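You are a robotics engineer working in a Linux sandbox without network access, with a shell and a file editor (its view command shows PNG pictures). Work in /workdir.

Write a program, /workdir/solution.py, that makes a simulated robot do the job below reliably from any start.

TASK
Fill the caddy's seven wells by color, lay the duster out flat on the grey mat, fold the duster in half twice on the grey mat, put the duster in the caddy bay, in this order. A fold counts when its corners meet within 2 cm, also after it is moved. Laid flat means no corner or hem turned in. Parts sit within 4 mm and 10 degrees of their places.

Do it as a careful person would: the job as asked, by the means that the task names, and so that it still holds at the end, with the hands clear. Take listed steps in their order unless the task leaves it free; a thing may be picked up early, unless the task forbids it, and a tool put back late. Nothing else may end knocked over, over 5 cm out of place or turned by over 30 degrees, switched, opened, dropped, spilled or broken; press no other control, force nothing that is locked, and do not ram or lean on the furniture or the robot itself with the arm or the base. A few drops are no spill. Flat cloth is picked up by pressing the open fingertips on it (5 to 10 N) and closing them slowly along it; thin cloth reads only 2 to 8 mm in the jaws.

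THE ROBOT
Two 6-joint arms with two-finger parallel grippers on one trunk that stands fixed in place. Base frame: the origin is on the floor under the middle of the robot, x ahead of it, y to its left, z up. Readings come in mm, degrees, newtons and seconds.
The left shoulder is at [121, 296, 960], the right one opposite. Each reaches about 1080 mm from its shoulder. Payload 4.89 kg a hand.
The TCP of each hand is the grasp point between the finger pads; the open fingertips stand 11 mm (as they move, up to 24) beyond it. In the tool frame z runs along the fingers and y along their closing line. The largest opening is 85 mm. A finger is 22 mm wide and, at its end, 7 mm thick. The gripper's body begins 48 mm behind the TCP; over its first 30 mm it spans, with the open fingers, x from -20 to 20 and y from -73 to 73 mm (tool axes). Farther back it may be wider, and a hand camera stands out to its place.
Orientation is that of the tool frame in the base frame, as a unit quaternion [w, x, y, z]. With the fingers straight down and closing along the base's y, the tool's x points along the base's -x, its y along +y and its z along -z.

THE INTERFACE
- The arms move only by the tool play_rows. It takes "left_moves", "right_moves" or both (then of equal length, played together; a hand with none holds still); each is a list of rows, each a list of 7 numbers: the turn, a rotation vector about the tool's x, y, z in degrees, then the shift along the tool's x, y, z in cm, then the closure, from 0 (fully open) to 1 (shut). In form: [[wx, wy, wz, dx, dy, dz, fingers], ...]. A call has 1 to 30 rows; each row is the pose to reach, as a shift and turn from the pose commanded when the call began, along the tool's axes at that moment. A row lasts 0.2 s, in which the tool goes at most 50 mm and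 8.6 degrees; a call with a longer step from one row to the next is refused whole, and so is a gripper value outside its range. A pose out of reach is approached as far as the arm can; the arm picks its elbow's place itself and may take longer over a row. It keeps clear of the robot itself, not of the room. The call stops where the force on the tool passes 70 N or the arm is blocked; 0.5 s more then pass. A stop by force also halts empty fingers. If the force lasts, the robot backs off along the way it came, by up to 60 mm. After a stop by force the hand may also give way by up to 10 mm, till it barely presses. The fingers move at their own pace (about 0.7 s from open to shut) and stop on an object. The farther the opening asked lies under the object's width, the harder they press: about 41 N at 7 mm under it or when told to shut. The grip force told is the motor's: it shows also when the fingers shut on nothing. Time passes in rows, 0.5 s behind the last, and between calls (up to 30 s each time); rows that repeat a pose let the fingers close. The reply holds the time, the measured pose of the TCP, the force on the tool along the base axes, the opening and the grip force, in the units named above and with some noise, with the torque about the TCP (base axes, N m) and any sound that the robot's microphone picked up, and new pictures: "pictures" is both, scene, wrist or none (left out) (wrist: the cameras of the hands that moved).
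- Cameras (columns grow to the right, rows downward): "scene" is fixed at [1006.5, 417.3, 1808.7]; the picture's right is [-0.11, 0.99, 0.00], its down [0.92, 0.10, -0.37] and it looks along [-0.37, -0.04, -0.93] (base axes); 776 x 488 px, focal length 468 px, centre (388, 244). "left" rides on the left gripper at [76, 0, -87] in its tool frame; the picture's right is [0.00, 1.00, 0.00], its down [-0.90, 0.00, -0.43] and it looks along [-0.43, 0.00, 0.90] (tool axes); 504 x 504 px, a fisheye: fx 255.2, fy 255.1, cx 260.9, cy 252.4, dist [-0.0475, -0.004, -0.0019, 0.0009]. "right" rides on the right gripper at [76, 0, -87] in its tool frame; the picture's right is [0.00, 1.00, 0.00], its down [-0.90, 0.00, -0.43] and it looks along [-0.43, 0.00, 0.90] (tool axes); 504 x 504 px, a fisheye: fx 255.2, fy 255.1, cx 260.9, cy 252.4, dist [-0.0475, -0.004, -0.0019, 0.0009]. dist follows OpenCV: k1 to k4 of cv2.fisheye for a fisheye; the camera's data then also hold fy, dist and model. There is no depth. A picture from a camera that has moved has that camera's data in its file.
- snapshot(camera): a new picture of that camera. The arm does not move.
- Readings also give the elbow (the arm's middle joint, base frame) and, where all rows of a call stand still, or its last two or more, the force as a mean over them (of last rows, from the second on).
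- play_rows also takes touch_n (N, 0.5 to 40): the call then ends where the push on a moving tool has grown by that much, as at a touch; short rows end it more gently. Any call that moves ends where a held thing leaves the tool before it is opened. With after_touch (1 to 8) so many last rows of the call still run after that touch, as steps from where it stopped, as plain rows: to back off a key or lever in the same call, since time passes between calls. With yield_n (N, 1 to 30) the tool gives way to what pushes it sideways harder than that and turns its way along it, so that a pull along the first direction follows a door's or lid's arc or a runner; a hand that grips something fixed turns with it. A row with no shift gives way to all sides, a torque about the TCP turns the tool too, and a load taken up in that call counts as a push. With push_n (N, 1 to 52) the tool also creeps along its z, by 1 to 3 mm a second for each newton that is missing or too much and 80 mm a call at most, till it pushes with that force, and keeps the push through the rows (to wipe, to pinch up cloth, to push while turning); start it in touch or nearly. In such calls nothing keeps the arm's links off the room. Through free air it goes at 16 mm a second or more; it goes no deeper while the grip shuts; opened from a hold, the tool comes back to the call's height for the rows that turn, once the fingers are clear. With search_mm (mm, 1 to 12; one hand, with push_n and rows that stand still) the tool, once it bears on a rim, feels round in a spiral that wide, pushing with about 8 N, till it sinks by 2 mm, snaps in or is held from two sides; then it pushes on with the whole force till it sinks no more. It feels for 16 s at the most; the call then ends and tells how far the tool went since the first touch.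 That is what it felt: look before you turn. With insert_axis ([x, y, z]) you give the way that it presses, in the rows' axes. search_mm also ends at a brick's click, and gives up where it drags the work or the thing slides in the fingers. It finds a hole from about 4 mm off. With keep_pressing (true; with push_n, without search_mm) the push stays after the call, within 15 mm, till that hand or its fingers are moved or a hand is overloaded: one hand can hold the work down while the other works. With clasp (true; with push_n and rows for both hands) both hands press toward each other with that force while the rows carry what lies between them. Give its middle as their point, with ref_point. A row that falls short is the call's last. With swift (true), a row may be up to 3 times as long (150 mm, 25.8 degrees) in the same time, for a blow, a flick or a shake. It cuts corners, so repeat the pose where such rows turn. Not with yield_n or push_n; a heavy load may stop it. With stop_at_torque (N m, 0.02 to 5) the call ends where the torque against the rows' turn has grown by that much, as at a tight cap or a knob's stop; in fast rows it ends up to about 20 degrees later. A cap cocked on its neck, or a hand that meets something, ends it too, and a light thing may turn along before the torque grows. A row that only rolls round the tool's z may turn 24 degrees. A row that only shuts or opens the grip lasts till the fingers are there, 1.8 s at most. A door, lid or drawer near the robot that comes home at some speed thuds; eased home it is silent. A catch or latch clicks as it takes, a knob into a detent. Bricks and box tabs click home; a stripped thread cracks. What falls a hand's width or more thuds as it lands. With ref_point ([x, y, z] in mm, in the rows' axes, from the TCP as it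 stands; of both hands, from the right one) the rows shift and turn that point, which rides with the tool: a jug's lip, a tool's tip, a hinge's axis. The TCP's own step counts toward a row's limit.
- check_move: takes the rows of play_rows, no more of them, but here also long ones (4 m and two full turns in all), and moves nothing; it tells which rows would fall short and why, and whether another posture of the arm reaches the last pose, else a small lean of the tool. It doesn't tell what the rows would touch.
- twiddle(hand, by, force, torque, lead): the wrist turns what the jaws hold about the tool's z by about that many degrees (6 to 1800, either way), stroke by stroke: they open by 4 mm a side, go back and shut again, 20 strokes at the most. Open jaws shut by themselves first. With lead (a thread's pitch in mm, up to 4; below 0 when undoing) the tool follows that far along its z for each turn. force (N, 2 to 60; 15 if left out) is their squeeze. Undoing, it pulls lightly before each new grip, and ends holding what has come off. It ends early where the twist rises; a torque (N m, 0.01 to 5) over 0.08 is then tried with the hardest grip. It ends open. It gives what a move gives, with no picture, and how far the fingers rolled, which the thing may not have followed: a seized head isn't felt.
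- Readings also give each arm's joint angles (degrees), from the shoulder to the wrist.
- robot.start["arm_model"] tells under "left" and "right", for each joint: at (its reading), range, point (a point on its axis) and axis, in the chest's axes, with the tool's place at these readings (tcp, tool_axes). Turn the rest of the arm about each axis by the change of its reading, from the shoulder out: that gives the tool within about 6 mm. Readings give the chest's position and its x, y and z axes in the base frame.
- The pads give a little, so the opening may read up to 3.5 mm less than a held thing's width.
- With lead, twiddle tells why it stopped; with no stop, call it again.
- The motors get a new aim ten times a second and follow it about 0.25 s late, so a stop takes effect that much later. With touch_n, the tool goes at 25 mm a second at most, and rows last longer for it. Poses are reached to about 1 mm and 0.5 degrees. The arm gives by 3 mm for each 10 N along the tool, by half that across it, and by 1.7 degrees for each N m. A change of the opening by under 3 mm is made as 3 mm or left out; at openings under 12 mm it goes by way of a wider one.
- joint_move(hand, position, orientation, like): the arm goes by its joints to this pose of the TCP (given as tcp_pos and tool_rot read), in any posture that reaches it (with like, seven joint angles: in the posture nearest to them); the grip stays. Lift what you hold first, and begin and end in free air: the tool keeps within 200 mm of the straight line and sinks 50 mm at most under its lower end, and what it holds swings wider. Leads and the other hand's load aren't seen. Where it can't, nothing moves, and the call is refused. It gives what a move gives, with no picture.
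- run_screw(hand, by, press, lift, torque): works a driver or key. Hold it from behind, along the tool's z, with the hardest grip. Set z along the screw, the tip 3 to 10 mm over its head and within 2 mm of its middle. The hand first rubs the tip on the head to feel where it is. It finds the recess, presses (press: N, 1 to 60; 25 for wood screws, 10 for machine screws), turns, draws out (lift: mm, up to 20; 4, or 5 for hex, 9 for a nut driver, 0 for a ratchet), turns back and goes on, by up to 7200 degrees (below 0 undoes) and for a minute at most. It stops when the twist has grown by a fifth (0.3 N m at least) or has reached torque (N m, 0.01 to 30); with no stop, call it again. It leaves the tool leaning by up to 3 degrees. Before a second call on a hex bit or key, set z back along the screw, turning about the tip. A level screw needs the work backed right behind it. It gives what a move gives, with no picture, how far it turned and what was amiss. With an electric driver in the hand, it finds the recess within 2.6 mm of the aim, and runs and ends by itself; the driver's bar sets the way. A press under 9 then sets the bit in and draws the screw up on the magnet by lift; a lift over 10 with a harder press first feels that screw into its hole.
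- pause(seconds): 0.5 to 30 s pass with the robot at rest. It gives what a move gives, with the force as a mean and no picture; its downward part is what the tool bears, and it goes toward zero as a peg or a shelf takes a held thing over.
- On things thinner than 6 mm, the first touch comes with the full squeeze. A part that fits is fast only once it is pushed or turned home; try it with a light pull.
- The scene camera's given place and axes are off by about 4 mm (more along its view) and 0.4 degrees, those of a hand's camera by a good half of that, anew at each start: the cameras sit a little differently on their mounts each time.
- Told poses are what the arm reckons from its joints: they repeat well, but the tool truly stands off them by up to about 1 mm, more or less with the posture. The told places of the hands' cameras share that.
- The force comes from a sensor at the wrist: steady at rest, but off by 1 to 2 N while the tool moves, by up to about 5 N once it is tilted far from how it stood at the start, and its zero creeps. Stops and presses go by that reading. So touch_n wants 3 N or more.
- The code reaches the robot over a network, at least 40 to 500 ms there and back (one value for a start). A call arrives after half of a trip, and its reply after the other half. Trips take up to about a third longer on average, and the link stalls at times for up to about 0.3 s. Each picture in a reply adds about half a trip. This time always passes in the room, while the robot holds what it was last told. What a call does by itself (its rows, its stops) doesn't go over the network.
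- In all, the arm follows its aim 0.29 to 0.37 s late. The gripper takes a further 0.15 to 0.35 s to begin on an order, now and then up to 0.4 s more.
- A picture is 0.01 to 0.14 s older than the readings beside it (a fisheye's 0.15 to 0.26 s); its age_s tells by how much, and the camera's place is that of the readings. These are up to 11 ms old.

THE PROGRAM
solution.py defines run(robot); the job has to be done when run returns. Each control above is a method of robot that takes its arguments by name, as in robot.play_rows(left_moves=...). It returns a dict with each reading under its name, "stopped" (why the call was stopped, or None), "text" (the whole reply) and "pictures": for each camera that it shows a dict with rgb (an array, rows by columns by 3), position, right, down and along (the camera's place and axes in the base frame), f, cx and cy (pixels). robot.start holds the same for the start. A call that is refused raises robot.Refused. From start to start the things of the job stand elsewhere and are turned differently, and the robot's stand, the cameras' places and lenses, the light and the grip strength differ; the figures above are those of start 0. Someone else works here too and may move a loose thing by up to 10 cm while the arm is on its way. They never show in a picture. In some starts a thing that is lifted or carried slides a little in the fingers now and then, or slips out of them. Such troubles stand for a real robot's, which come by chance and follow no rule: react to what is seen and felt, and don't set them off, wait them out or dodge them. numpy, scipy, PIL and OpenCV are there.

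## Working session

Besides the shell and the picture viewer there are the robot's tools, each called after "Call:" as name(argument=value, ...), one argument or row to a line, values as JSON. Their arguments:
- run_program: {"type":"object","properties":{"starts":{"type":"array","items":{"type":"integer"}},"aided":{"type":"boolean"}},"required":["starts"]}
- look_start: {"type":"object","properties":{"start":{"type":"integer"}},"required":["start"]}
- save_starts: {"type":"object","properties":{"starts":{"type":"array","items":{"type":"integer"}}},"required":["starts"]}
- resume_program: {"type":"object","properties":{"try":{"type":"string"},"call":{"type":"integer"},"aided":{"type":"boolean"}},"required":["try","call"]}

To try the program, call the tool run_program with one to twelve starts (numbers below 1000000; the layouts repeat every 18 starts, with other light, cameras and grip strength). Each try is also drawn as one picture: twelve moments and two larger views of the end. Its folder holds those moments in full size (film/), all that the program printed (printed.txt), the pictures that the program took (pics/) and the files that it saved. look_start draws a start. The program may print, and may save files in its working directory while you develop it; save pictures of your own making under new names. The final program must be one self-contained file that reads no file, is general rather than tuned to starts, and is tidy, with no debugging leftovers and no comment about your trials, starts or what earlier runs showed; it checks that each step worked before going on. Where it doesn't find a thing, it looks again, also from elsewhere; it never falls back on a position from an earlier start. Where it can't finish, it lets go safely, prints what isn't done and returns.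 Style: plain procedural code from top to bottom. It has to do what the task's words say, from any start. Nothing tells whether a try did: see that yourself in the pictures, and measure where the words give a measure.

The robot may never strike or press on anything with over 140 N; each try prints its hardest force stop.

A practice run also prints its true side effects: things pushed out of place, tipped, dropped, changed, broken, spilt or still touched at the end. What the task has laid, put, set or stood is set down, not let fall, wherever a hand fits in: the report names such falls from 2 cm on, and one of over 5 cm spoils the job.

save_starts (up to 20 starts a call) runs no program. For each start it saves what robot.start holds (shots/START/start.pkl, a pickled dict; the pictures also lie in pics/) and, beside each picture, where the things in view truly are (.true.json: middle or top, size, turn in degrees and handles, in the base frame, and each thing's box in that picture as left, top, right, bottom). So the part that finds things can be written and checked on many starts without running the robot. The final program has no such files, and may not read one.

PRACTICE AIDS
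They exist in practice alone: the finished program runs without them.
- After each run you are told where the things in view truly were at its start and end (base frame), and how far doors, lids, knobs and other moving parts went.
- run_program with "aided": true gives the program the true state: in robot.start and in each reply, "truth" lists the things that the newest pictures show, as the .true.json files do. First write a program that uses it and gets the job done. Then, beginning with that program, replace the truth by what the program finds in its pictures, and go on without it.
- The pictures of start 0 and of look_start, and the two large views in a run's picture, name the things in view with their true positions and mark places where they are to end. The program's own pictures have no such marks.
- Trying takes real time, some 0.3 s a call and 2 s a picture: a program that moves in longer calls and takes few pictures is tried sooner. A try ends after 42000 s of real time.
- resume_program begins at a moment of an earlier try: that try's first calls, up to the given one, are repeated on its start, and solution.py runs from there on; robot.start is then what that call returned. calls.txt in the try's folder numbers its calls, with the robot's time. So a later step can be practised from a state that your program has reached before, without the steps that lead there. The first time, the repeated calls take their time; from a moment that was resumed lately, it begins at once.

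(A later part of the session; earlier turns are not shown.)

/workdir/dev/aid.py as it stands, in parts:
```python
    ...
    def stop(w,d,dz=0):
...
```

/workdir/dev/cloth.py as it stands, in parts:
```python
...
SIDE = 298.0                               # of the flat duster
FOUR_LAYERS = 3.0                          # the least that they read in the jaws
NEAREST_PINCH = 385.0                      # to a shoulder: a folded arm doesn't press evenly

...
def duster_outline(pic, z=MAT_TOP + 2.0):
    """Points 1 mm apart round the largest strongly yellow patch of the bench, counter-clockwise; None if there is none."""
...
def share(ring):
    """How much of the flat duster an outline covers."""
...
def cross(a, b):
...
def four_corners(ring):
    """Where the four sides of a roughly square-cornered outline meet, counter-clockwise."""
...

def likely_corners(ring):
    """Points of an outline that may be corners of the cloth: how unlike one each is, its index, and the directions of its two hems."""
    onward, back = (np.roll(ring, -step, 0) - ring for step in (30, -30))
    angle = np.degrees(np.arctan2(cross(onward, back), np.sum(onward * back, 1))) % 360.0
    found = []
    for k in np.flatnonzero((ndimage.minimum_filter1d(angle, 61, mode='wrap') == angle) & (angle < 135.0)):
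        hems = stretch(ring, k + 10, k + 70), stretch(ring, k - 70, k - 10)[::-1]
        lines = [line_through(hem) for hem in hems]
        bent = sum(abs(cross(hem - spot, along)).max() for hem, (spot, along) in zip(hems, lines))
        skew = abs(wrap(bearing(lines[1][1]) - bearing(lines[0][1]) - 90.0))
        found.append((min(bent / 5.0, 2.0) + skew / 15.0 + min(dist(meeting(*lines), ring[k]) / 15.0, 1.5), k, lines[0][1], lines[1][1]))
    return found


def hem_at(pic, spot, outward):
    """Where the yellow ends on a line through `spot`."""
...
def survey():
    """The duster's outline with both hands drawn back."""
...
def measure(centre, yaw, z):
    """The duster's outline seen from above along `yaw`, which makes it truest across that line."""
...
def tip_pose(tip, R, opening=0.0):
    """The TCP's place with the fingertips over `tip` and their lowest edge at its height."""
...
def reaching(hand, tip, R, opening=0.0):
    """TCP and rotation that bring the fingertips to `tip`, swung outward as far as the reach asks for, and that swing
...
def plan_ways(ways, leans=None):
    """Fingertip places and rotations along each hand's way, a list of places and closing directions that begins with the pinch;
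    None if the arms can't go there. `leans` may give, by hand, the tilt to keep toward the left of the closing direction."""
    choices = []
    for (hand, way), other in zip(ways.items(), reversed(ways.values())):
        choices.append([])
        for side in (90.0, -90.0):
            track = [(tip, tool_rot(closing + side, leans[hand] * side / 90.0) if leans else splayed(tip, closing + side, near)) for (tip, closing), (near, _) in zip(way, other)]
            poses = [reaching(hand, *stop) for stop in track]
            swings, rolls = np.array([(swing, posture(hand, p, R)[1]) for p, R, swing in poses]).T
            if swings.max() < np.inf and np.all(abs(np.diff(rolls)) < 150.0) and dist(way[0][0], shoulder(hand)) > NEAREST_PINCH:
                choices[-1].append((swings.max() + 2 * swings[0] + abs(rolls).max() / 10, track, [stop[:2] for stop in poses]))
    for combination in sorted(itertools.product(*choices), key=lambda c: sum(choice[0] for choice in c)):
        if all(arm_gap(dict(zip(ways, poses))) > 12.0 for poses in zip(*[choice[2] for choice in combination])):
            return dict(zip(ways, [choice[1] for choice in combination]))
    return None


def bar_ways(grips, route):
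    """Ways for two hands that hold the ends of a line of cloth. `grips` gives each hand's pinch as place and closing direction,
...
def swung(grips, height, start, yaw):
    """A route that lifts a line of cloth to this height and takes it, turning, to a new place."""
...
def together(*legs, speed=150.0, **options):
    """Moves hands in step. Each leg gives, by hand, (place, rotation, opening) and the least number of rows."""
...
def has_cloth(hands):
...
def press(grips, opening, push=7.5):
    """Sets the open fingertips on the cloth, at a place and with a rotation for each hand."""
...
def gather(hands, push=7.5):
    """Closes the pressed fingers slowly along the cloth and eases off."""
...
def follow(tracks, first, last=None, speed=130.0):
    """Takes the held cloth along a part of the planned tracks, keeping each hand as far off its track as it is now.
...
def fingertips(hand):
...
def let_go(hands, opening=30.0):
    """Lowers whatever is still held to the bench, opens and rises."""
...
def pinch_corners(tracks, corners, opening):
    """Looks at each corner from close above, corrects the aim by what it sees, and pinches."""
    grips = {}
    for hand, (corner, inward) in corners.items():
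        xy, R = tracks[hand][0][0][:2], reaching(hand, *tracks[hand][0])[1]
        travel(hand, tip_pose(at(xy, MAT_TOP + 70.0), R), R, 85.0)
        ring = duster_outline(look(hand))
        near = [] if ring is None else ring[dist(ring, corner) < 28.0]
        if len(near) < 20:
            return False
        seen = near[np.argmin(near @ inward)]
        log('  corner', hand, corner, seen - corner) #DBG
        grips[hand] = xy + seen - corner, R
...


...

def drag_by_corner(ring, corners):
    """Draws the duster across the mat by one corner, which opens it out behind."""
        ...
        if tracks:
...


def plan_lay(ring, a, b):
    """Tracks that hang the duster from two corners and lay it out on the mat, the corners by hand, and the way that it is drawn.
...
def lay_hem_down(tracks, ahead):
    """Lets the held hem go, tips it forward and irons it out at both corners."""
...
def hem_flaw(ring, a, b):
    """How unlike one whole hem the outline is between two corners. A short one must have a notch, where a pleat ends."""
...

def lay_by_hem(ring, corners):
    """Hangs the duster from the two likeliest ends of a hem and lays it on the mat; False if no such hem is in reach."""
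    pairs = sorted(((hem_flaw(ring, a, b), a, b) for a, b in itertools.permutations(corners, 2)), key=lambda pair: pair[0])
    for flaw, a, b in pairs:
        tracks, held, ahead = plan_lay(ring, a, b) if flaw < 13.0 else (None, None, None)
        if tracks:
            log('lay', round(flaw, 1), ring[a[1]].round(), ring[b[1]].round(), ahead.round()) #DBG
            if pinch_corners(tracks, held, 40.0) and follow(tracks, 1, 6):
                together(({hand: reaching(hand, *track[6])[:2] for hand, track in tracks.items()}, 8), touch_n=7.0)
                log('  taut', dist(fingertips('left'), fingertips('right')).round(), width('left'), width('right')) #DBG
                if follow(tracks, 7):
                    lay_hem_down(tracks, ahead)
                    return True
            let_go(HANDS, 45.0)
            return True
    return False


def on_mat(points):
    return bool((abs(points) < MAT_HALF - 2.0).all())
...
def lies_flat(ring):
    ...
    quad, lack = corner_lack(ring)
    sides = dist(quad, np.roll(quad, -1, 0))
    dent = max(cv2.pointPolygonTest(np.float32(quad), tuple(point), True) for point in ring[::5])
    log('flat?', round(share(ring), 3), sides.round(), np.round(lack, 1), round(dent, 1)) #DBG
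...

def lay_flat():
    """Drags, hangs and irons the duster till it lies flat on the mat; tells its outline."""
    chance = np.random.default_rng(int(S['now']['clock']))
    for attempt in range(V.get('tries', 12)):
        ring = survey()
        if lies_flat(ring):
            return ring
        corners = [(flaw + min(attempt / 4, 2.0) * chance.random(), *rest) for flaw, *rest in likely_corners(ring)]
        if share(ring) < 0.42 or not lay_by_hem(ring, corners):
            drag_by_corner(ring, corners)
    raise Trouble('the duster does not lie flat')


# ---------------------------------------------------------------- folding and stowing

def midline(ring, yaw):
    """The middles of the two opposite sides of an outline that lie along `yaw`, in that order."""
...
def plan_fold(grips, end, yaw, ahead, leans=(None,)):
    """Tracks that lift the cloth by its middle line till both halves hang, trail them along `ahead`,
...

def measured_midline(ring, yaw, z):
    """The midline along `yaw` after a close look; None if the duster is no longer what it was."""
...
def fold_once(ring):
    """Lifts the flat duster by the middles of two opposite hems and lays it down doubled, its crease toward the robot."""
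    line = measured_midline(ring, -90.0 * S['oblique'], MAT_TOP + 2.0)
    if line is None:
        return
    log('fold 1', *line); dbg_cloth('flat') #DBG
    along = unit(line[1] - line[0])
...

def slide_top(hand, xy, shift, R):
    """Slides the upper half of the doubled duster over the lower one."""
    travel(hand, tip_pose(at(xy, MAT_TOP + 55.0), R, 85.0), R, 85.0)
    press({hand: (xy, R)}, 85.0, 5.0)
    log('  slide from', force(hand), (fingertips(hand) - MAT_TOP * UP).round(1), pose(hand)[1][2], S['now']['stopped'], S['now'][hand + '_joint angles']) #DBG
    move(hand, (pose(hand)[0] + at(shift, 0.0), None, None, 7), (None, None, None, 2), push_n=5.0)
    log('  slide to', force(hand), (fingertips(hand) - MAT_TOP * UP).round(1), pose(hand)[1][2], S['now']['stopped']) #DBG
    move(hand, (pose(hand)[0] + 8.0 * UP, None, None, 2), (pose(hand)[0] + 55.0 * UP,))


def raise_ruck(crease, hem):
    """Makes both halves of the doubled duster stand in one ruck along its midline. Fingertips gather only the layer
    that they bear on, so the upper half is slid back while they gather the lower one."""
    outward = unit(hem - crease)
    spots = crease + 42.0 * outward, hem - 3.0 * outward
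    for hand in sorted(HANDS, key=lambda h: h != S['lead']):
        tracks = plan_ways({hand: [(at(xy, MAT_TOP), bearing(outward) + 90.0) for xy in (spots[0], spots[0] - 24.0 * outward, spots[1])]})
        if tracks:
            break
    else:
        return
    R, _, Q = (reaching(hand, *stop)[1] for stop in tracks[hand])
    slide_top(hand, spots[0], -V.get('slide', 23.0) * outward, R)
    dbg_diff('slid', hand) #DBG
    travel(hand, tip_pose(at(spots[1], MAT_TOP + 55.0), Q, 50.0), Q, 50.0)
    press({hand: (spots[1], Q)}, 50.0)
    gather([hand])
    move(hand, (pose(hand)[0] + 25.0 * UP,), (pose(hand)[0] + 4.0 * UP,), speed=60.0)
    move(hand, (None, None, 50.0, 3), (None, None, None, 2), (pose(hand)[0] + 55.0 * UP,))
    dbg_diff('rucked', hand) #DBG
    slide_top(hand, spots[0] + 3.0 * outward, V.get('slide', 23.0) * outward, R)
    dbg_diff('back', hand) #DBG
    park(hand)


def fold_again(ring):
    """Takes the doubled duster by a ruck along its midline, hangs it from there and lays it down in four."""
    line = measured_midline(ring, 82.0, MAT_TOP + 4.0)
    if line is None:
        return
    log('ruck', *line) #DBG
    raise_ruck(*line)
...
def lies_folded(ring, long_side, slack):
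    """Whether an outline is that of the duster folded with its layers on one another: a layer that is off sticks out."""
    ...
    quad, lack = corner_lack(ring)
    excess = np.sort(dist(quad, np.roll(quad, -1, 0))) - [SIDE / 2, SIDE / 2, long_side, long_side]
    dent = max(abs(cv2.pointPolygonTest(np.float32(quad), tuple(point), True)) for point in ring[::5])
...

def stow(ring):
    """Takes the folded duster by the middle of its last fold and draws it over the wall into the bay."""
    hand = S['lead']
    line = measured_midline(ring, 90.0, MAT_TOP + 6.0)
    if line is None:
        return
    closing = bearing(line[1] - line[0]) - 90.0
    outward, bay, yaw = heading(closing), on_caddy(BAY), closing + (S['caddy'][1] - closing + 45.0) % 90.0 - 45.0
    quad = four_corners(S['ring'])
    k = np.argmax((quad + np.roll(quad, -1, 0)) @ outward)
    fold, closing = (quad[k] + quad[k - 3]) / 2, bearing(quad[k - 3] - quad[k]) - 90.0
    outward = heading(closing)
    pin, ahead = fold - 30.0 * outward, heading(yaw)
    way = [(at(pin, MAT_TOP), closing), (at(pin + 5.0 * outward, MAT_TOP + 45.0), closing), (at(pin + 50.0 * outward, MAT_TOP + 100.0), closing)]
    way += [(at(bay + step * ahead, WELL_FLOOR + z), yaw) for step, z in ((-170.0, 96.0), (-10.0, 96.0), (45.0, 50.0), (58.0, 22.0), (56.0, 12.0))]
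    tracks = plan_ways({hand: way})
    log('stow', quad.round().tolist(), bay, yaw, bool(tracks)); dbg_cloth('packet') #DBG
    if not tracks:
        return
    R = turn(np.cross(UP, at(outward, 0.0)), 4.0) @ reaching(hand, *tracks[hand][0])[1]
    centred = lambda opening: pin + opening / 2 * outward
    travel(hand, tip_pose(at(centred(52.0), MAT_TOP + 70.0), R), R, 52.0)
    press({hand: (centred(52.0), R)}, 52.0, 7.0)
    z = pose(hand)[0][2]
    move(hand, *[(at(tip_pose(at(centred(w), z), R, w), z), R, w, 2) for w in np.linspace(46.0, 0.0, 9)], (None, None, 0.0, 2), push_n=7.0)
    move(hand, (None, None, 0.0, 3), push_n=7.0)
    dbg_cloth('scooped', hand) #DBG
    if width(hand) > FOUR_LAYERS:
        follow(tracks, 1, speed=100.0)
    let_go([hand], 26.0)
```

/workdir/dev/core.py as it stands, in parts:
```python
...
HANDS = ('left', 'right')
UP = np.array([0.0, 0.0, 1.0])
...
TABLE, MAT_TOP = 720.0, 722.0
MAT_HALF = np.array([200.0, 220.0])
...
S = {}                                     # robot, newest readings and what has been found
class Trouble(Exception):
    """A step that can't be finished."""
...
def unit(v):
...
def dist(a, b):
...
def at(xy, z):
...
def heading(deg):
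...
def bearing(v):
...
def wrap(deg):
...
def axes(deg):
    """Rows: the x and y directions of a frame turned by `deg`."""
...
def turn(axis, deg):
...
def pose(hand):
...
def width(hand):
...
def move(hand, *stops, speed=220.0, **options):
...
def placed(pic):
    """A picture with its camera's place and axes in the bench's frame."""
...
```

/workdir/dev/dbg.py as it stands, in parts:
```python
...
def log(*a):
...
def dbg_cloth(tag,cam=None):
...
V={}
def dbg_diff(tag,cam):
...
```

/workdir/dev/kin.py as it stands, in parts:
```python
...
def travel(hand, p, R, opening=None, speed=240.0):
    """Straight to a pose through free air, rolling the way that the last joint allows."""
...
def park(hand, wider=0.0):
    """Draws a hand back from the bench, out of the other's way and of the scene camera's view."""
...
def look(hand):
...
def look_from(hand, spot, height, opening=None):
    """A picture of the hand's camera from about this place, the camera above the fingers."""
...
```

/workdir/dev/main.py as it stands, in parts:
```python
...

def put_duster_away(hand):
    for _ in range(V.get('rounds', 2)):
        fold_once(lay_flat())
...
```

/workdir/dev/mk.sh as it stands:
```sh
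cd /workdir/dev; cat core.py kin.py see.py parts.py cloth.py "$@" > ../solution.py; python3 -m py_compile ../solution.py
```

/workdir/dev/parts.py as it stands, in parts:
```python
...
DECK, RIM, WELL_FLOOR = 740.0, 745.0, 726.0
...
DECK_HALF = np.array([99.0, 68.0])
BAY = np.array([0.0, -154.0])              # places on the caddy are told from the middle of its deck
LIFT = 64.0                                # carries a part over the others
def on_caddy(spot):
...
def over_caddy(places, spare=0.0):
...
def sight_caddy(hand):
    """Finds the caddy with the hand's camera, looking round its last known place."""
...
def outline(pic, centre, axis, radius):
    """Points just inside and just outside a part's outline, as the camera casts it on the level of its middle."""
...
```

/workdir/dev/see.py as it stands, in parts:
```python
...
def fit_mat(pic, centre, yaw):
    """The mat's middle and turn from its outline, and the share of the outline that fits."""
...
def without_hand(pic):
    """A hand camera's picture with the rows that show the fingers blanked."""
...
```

```bash
cd /workdir/dev; cp cloth.py old_cloth_6.txt; cat > ed1.py <<'EOF'
import re
s=open('cloth.py').read()
def rep(a,b,n=1):
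    global s
    assert s.count(a)>=1,a
    s=s.replace(a,b) if n==0 else s.replace(a,b,n)
def repfun(name,new):
    global s
    m=re.search(r'^def %s\(.*?(?=^\n\n(?:def |# ---)|\Z)'%name,s,re.S|re.M)
    assert m,name
    s=s[:m.start()]+new.strip('\n')+'\n'+s[m.end():]
EOF
cat > e.py <<'EOF'
exec(open('ed1.py').read())
rep("FOUR_LAYERS = 3.0 ","FOUR_LAYERS = 2.6 ")
rep("""                choices[-1].append((swings.max() + 2 * swings[0] + abs(rolls).max() / 10, track, [stop[:2] for stop in poses]))""",
"""                hover = poses[0][0] + 70.0 * UP, poses[0][1]
                choices[-1].append((swings.max() + 2 * swings[0] + abs(rolls).max() / 10, track, [hover] + [stop[:2] for stop in poses]))""")
rep("""        travel(hand, tip_pose(at(xy, MAT_TOP + 70.0), R), R, 85.0)
        ring = duster_outline(look(hand))
""","""        arrived = travel(hand, tip_pose(at(xy, MAT_TOP + 70.0), R), R, 85.0)
        ring = duster_outline(look(hand)) if arrived else None
""")
repfun('drag_by_corner','''
def clear_of_caddy(xy):
    """Whether the open fingers fit here: beside the caddy or in the middle of its bay."""
    return not over_caddy(xy, 45.0) or abs(axes(S['caddy'][1]) @ (xy - on_caddy(BAY))).max() < BAY_HALF - 40.0


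def drag_by_corner(ring, corners, height):
    """Lifts the duster by one corner and draws it across the mat, which opens it out behind."""
    hand, goal = S['lead'], np.array([-110.0, -10.0] if ring[:, 0].mean() > 50.0 else [230.0, -70.0])
    ahead = unit(goal - ring.mean(0))
    for _, k, onward, back in sorted(corners, key=lambda c: c[0] - ring[c[1]] @ ahead / 40.0):
        inward = unit(onward + back)
        hem, across = sorted((onward, back), key=lambda along: -along @ ahead)
        xy, closing = ring[k] + 31.0 * hem + 13.0 * across, bearing(hem)
        trailing = closing + wrap(bearing(-ahead) - bearing(inward))
        way = [(at(xy, MAT_TOP), closing), (at(xy + 25.0 * ahead, MAT_TOP + 60.0), closing), (at(xy + 0.35 * (goal - xy), MAT_TOP + height), trailing)]
        way += [(at(goal - short * ahead, MAT_TOP + z), trailing) for short, z in ((30.0, 65.0), (-5.0, 35.0), (0.0, 18.0))]
        tracks = plan_ways({hand: way}) if clear_of_caddy(xy) else None
        if tracks:
            log('drag', ring[k], closing, height) #DBG
            if pinch_corners(tracks, {hand: (ring[k], inward)}, 45.0):
                follow(tracks, 1)
            let_go([hand], 45.0)
            return
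''')
repfun('plan_lay','''
def plan_lay(ring, a, b, flipped):
    """Tracks that hang the duster from two corners and lay it out on the mat, the corners by hand, and the way that it is drawn.
    Flipped, it is drawn over itself, so that the held hem comes to lie on top, where it can be ironed out."""
    yaw, centre = (-80.0, np.array([14.0, -30.0])) if S['oblique'] else (0.0, np.array([0.0, -42.0]))
    ends = [(ring[a[1]], a[2], heading(bearing(a[2]) + 90.0)), (ring[b[1]], b[3], heading(bearing(b[3]) - 90.0))]
    order = 1 if (ends[1][0] - ends[0][0]) @ heading(yaw) > 0.0 else -1
    ends, ahead = ends[::order], heading(yaw + 90.0 * (order if flipped else -order))
    end = centre + (SIDE / 2 - (55.0 if flipped else 45.0)) * ahead
    grips = {hand: (corner + 16.0 * along + 30.0 * inward, bearing(inward)) for hand, (corner, along, inward) in zip(HANDS, ends)}
    held = {hand: (corner, unit(along + inward)) for hand, (corner, along, inward) in zip(HANDS, ends)}
    route = swung(grips, 290.0, end - 270.0 * ahead, yaw)
    stops = (270.0, 290.0), (245.0, 240.0), (80.0, 80.0), (10.0, 25.0), (0.0, 12.0)
    route += [(end - back * ahead, z, route[-1][2], SIDE - 36.0) for back, z in stops]
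    return all(clear_of_caddy(xy) for xy, _ in grips.values()) and plan_ways(bar_ways(grips, route)), held, ahead
''')
repfun('lay_by_hem','''
def lay_by_hem(ring, corners):
    """Hangs the duster from the two likeliest ends of a hem and lays it on the mat; False if no such hem is in reach."""
    hems = [(hem_flaw(ring, a, b), a, b) for a, b in itertools.permutations(corners, 2)]
    choices = [(flaw + 2.5 * (not flipped), a, b, flipped) for flaw, a, b in hems if flaw < 13.0 for flipped in (True, False)]
    for _, a, b, flipped in sorted(choices, key=lambda choice: choice[0]):
        tracks, held, ahead = plan_lay(ring, a, b, flipped)
        if tracks:
            log('lay', round(_, 1), ring[a[1]].round(), ring[b[1]].round(), ahead.round(), flipped) #DBG
            if pinch_corners(tracks, held, 40.0) and follow(tracks, 1, 6):
                together(({hand: reaching(hand, *track[6])[:2] for hand, track in tracks.items()}, 8), touch_n=7.0)
                log('  taut', dist(fingertips('left'), fingertips('right')).round(), width('left'), width('right')) #DBG
                if follow(tracks, 7) and flipped:
                    lay_hem_down(tracks, ahead)
                    return True
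            let_go(HANDS, 45.0)
            return True
    return False
''')
repfun('on_mat','''
def on_mat(ring):
    return bool((abs(ring) < MAT_HALF + 3.0).all())
''')
repfun('lay_flat','''
def lay_flat():
    """Drags, hangs and irons the duster till it lies flat on the mat; tells its outline.
    The longer it gets no flatter, the more freely the corners are chosen."""
    chance, widest, stalls = np.random.default_rng(int(S['now']['clock'])), 0.0, 0
    for _ in range(V.get('tries', 16)):
        ring = survey()
        if lies_flat(ring):
            return ring
        stalls = 0 if share(ring) > widest + 0.03 else stalls + 1
        widest = max(widest, share(ring))
        corners = [(flaw + min(stalls, 2) * chance.random(), *rest) for flaw, *rest in likely_corners(ring)]
        if share(ring) < (0.88 if stalls % 3 == 2 else 0.42) or not lay_by_hem(ring, corners):
            drag_by_corner(ring, corners, 250.0 if stalls % 2 and share(ring) < 0.42 else 70.0)
    raise Trouble('the duster does not lie flat')
''')
repfun('measured_midline','''
def measured(ring, yaw, z):
    """The duster's outline after a close look along its midline; None if it is no longer what it was."""
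    a, b = midline(ring, yaw)
    close = measure((a + b) / 2, bearing(b - a), z)
    if close is not None: log('close', round(share(close), 3), side_lengths(close).round(1), four_corners(close).round().astype(int).tolist()) #DBG
    return close if close is not None and abs(share(close) - share(ring)) < 0.08 else None
''')
rep('''def likely_corners(''','''def side_lengths(ring):
    quad = four_corners(ring)
    return dist(quad, np.roll(quad, -1, 0))


def likely_corners(''')
rep('''    line = measured_midline(ring, -90.0 * S['oblique'], MAT_TOP + 2.0)
    if line is None:
        return
''','''    close = measured(ring, -90.0 * S['oblique'], MAT_TOP + 2.0)
    if close is None:
        return
    line = midline(close, -90.0 * S['oblique'])
''')
repfun('slide_top','''
def slide_top(hand, xy, shift, R):
    """Slides the upper half of the doubled duster over the lower one."""
    travel(hand, tip_pose(at(xy, MAT_TOP + 55.0), R, 85.0), R, 85.0)
    press({hand: (xy, R)}, 85.0, 5.0)
    move(hand, (pose(hand)[0] + at(shift, 0.0), None, None, 7), (None, None, None, 2), push_n=5.0)
    move(hand, (pose(hand)[0] + 8.0 * UP, None, None, 2), (pose(hand)[0] + 55.0 * UP,))
''')
repfun('raise_ruck','''
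def raise_ruck(crease, hem):
    """Makes both halves of the doubled duster stand in one ruck along its midline. Fingertips gather only the layer
    that they bear on, so the upper half is slid back while they gather the lower one."""
    outward = unit(hem - crease)
    middle = crease + 42.0 * outward
    for hand in sorted(HANDS, key=lambda h: h != S['lead']):
        tracks = plan_ways({hand: [(at(xy, MAT_TOP), bearing(outward) + 90.0) for xy in (middle, middle - 24.0 * outward, hem)]})
        if tracks:
            break
    else:
        return
    R, _, Q = (reaching(hand, *stop)[1] for stop in tracks[hand])
    slide_top(hand, middle, -SLIDE * outward, R)
    dbg_diff('slid', hand) #DBG
    travel(hand, tip_pose(at(hem, MAT_TOP + 70.0), Q), Q, 85.0)
    overhang = np.clip((hem - hem_at(look(hand), hem - 5.0 * outward, outward)) @ outward, -3.0, 18.0)
    log('  overhang', overhang.round(1)) #DBG
    if overhang > 5.0:
        slide_top(hand, middle, -overhang * outward, R)
    spot = hem + (1.0 - overhang) * outward
    travel(hand, tip_pose(at(spot, MAT_TOP + 55.0), Q, 50.0), Q, 50.0)
    press({hand: (spot, Q)}, 50.0)
    gather([hand])
    move(hand, (pose(hand)[0] + 25.0 * UP,), (pose(hand)[0] + 4.0 * UP,), speed=60.0)
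    move(hand, (None, None, 50.0, 3), (None, None, None, 2), (pose(hand)[0] + 55.0 * UP,))
    dbg_diff('rucked', hand) #DBG
    slide_top(hand, middle + 3.0 * outward, SLIDE * outward, R)
    dbg_diff('back', hand) #DBG
    park(hand)
''')
repfun('fold_again','''
def hang_by_ruck(crease, hem):
    """Takes the doubled duster by its ruck, hangs it from there and lays it down in four; False if the fingers miss a layer."""
    far, near = sorted(HANDS, key=lambda hand: hand != S['lead'])
    outward = unit(hem - crease)
    grips = {hand: (hem - inside * outward, bearing(outward) - 90.0) for hand, inside in ((far, 20.0), (near, 122.0))}
    leans = [{near: a, far: -b} for a, b in ((14.0, 8.0), (20.0, 12.0), (26.0, 14.0))]
    tracks = plan_fold(grips, np.array([125.0, -112.0]), 90.0 if far == 'right' else -90.0, 0.0, leans)
    if not tracks:
        return True
    rotation = {hand: reaching(hand, *tracks[hand][0])[1] for hand in HANDS}
    over = lambda hand, z, opening: (tip_pose(at(grips[hand][0], MAT_TOP + z), rotation[hand], opening), rotation[hand], opening)
    scoop = lambda hand: move(hand, *[over(hand, 4.5, opening) for opening in (58.0, 38.0, 19.0, 0.0)], (None, None, None, 1), speed=80.0)
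    travel(near, *over(near, 80.0, 60.0))
    travel(far, *over(far, 70.0, 58.0))
    scoop(far)
    dbg_diff('taken', far) #DBG
    taken = width(far) > FOUR_LAYERS
    if taken:
        move(far, over(far, 45.0, 0.0), over(far, 14.0, 0.0), speed=80.0)
        scoop(near)
        dbg_diff('taken', near) #DBG
        taken = has_cloth(HANDS)
    if taken and follow(tracks, 1, 6):
        dbg_cloth('hanging', near) #DBG
        follow(tracks, 6)
    let_go(HANDS)
    for hand in HANDS:
        park(hand)
    return taken


def fold_again(ring):
    """Folds the doubled duster across its first fold. A ruck through both halves shows in that its long sides are short."""
    missed = False
    for _ in range(6):
        close = measured(ring, 82.0, MAT_TOP + 4.0)
        if close is None:
            return
        if missed or np.sort(side_lengths(close))[2] > SIDE - 20.0:
            raise_ruck(*midline(close, 82.0))
            missed = False
        elif hang_by_ruck(*midline(close, 82.0)):
            return
        else:
            missed = True
''')
rep("NEAREST_PINCH = ","SLIDE = 24.0                               # bares the lower hem of the doubled duster\nNEAREST_PINCH = ")
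repfun('stow','''
def stow(ring):
    """Takes the folded duster by the middle of its last fold and draws it over the wall into the bay."""
    hand, close = S['lead'], measured(ring, 90.0, MAT_TOP + 6.0)
    if close is None:
        return
    quad = four_corners(close)
    k = np.argmax((quad + np.roll(quad, -1, 0))[:, 0])
    fold, closing = (quad[k] + quad[k - 3]) / 2, bearing(quad[k - 3] - quad[k]) - 90.0
    outward, bay, yaw = heading(closing), on_caddy(BAY), closing + (S['caddy'][1] - closing + 45.0) % 90.0 - 45.0
    pin, ahead = fold - 30.0 * outward, heading(yaw)
    way = [(at(pin, MAT_TOP), closing), (at(pin + 5.0 * outward, MAT_TOP + 45.0), closing), (at(pin + 50.0 * outward, MAT_TOP + 100.0), closing)]
    way += [(at(bay + step * ahead, WELL_FLOOR + z), yaw) for step, z in ((-170.0, 96.0), (-10.0, 96.0), (45.0, 50.0), (58.0, 22.0), (56.0, 12.0))]
    tracks = plan_ways({hand: way}) if clear_of_caddy(fold) else None
    log('stow', bay, yaw, bool(tracks)); dbg_cloth('packet') #DBG
    if not tracks:
        return
    span = np.clip(MAT_HALF[0] - 10.0 - pin[0], 38.0, 52.0)
    R = turn(np.cross(UP, at(outward, 0.0)), 4.0) @ reaching(hand, *tracks[hand][0])[1]
    centred = lambda opening: pin + opening / 2 * outward
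    travel(hand, tip_pose(at(centred(span), MAT_TOP + 70.0), R), R, span)
    press({hand: (centred(span), R)}, span, 7.0)
    z = pose(hand)[0][2]
    move(hand, *[(at(tip_pose(at(centred(w), z), R, w), z), R, w, 2) for w in np.linspace(span - 6.0, 0.0, 9)], (None, None, 0.0, 2), push_n=7.0)
    move(hand, (None, None, 0.0, 3), push_n=7.0)
    dbg_cloth('scooped', hand) #DBG
    log('  scooped', width(hand)) #DBG
    if FOUR_LAYERS < width(hand) < 14.0:
        follow(tracks, 1, speed=100.0)
    let_go([hand], 26.0)


def in_bay():
    """The duster's outline if it lies inside the bay, else None."""
    ring = measure(on_caddy(BAY), 90.0, WELL_FLOOR + 6.0)
    if ring is not None: log('bay', ((ring - on_caddy(BAY)) @ axes(S['caddy'][1]).T).min(0), ((ring - on_caddy(BAY)) @ axes(S['caddy'][1]).T).max(0)) #DBG
    return ring if ring is not None and abs((ring - on_caddy(BAY)) @ axes(S['caddy'][1]).T).max() < BAY_HALF + 3.0 else None
''')
rep('''    excess = np.sort(dist(quad, np.roll(quad, -1, 0))) -''','''    excess = np.sort(side_lengths(ring)) -''')
rep("    sides = dist(quad, np.roll(quad, -1, 0))\n","    sides = side_lengths(ring)\n")
open('cloth.py','w').write(s)
s=open('parts.py').read()
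rep("BAY = np","BAY_HALF = 93.0\nBAY = np")
open('parts.py','w').write(s)
s=open('main.py').read()
repfun('put_duster_away','''
def true_bench(hand):
    """Moves the bench's frame to where the hand's camera sees the mat, and the scene camera's place along with it."""
    centre, _, fitting = fit_mat(without_hand(look_from(hand, np.array([0.0, -40.0]), 1100.0, 0.0)), np.zeros(2), 0.0)
    log('true_bench', centre, round(_, 2), round(fitting, 2)) #DBG
    if fitting > 0.35:
        scene = placed(S['robot'].start['pictures']['scene'])
        S['lens_shift']['scene'] = np.array([scene[k] for k in ('right', 'down', 'along')]) @ at(centre, 0.0)
        S.update(origin=S['origin'] + at(centre, 0.0) @ S['bench'], caddy=(S['caddy'][0] - centre, S['caddy'][1]))


def put_duster_away(hand):
    """Lays the duster flat, folds it twice and stows it; where a step doesn't come out right, begins again."""
    for _ in range(V.get('rounds', 2)):
        fold_once(lay_flat())
        ring = survey()
        if not (lies_folded(ring, SIDE, 17.0) and on_mat(ring)):
            continue
        fold_again(ring)
        ring = survey()
        for _ in range(3):
            if not lies_folded(ring, SIDE / 2, 17.0):
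                break
            sight_caddy(hand)
            stow(ring)
            ring = in_bay()
            dbg_cloth('stowed') #DBG
            if ring is not None and lies_folded(ring, SIDE / 2, 19.0):
                return
            ring = survey()
    raise Trouble('the duster is not folded and in the bay')
''')
rep("        put_duster_away(hand)\n","        true_bench(hand)\n        put_duster_away(hand)\n")
open('main.py','w').write(s)
EOF
python3 e.py; sh mk.sh dbg.py main.py; grep -n "measured_midline\|S\['ring'\]" *.py | head
```

```text
e.py:91:repfun('measured_midline','''
e.py:105:rep('''    line = measured_midline(ring, -90.0 * S['oblique'], MAT_TOP + 2.0)
```

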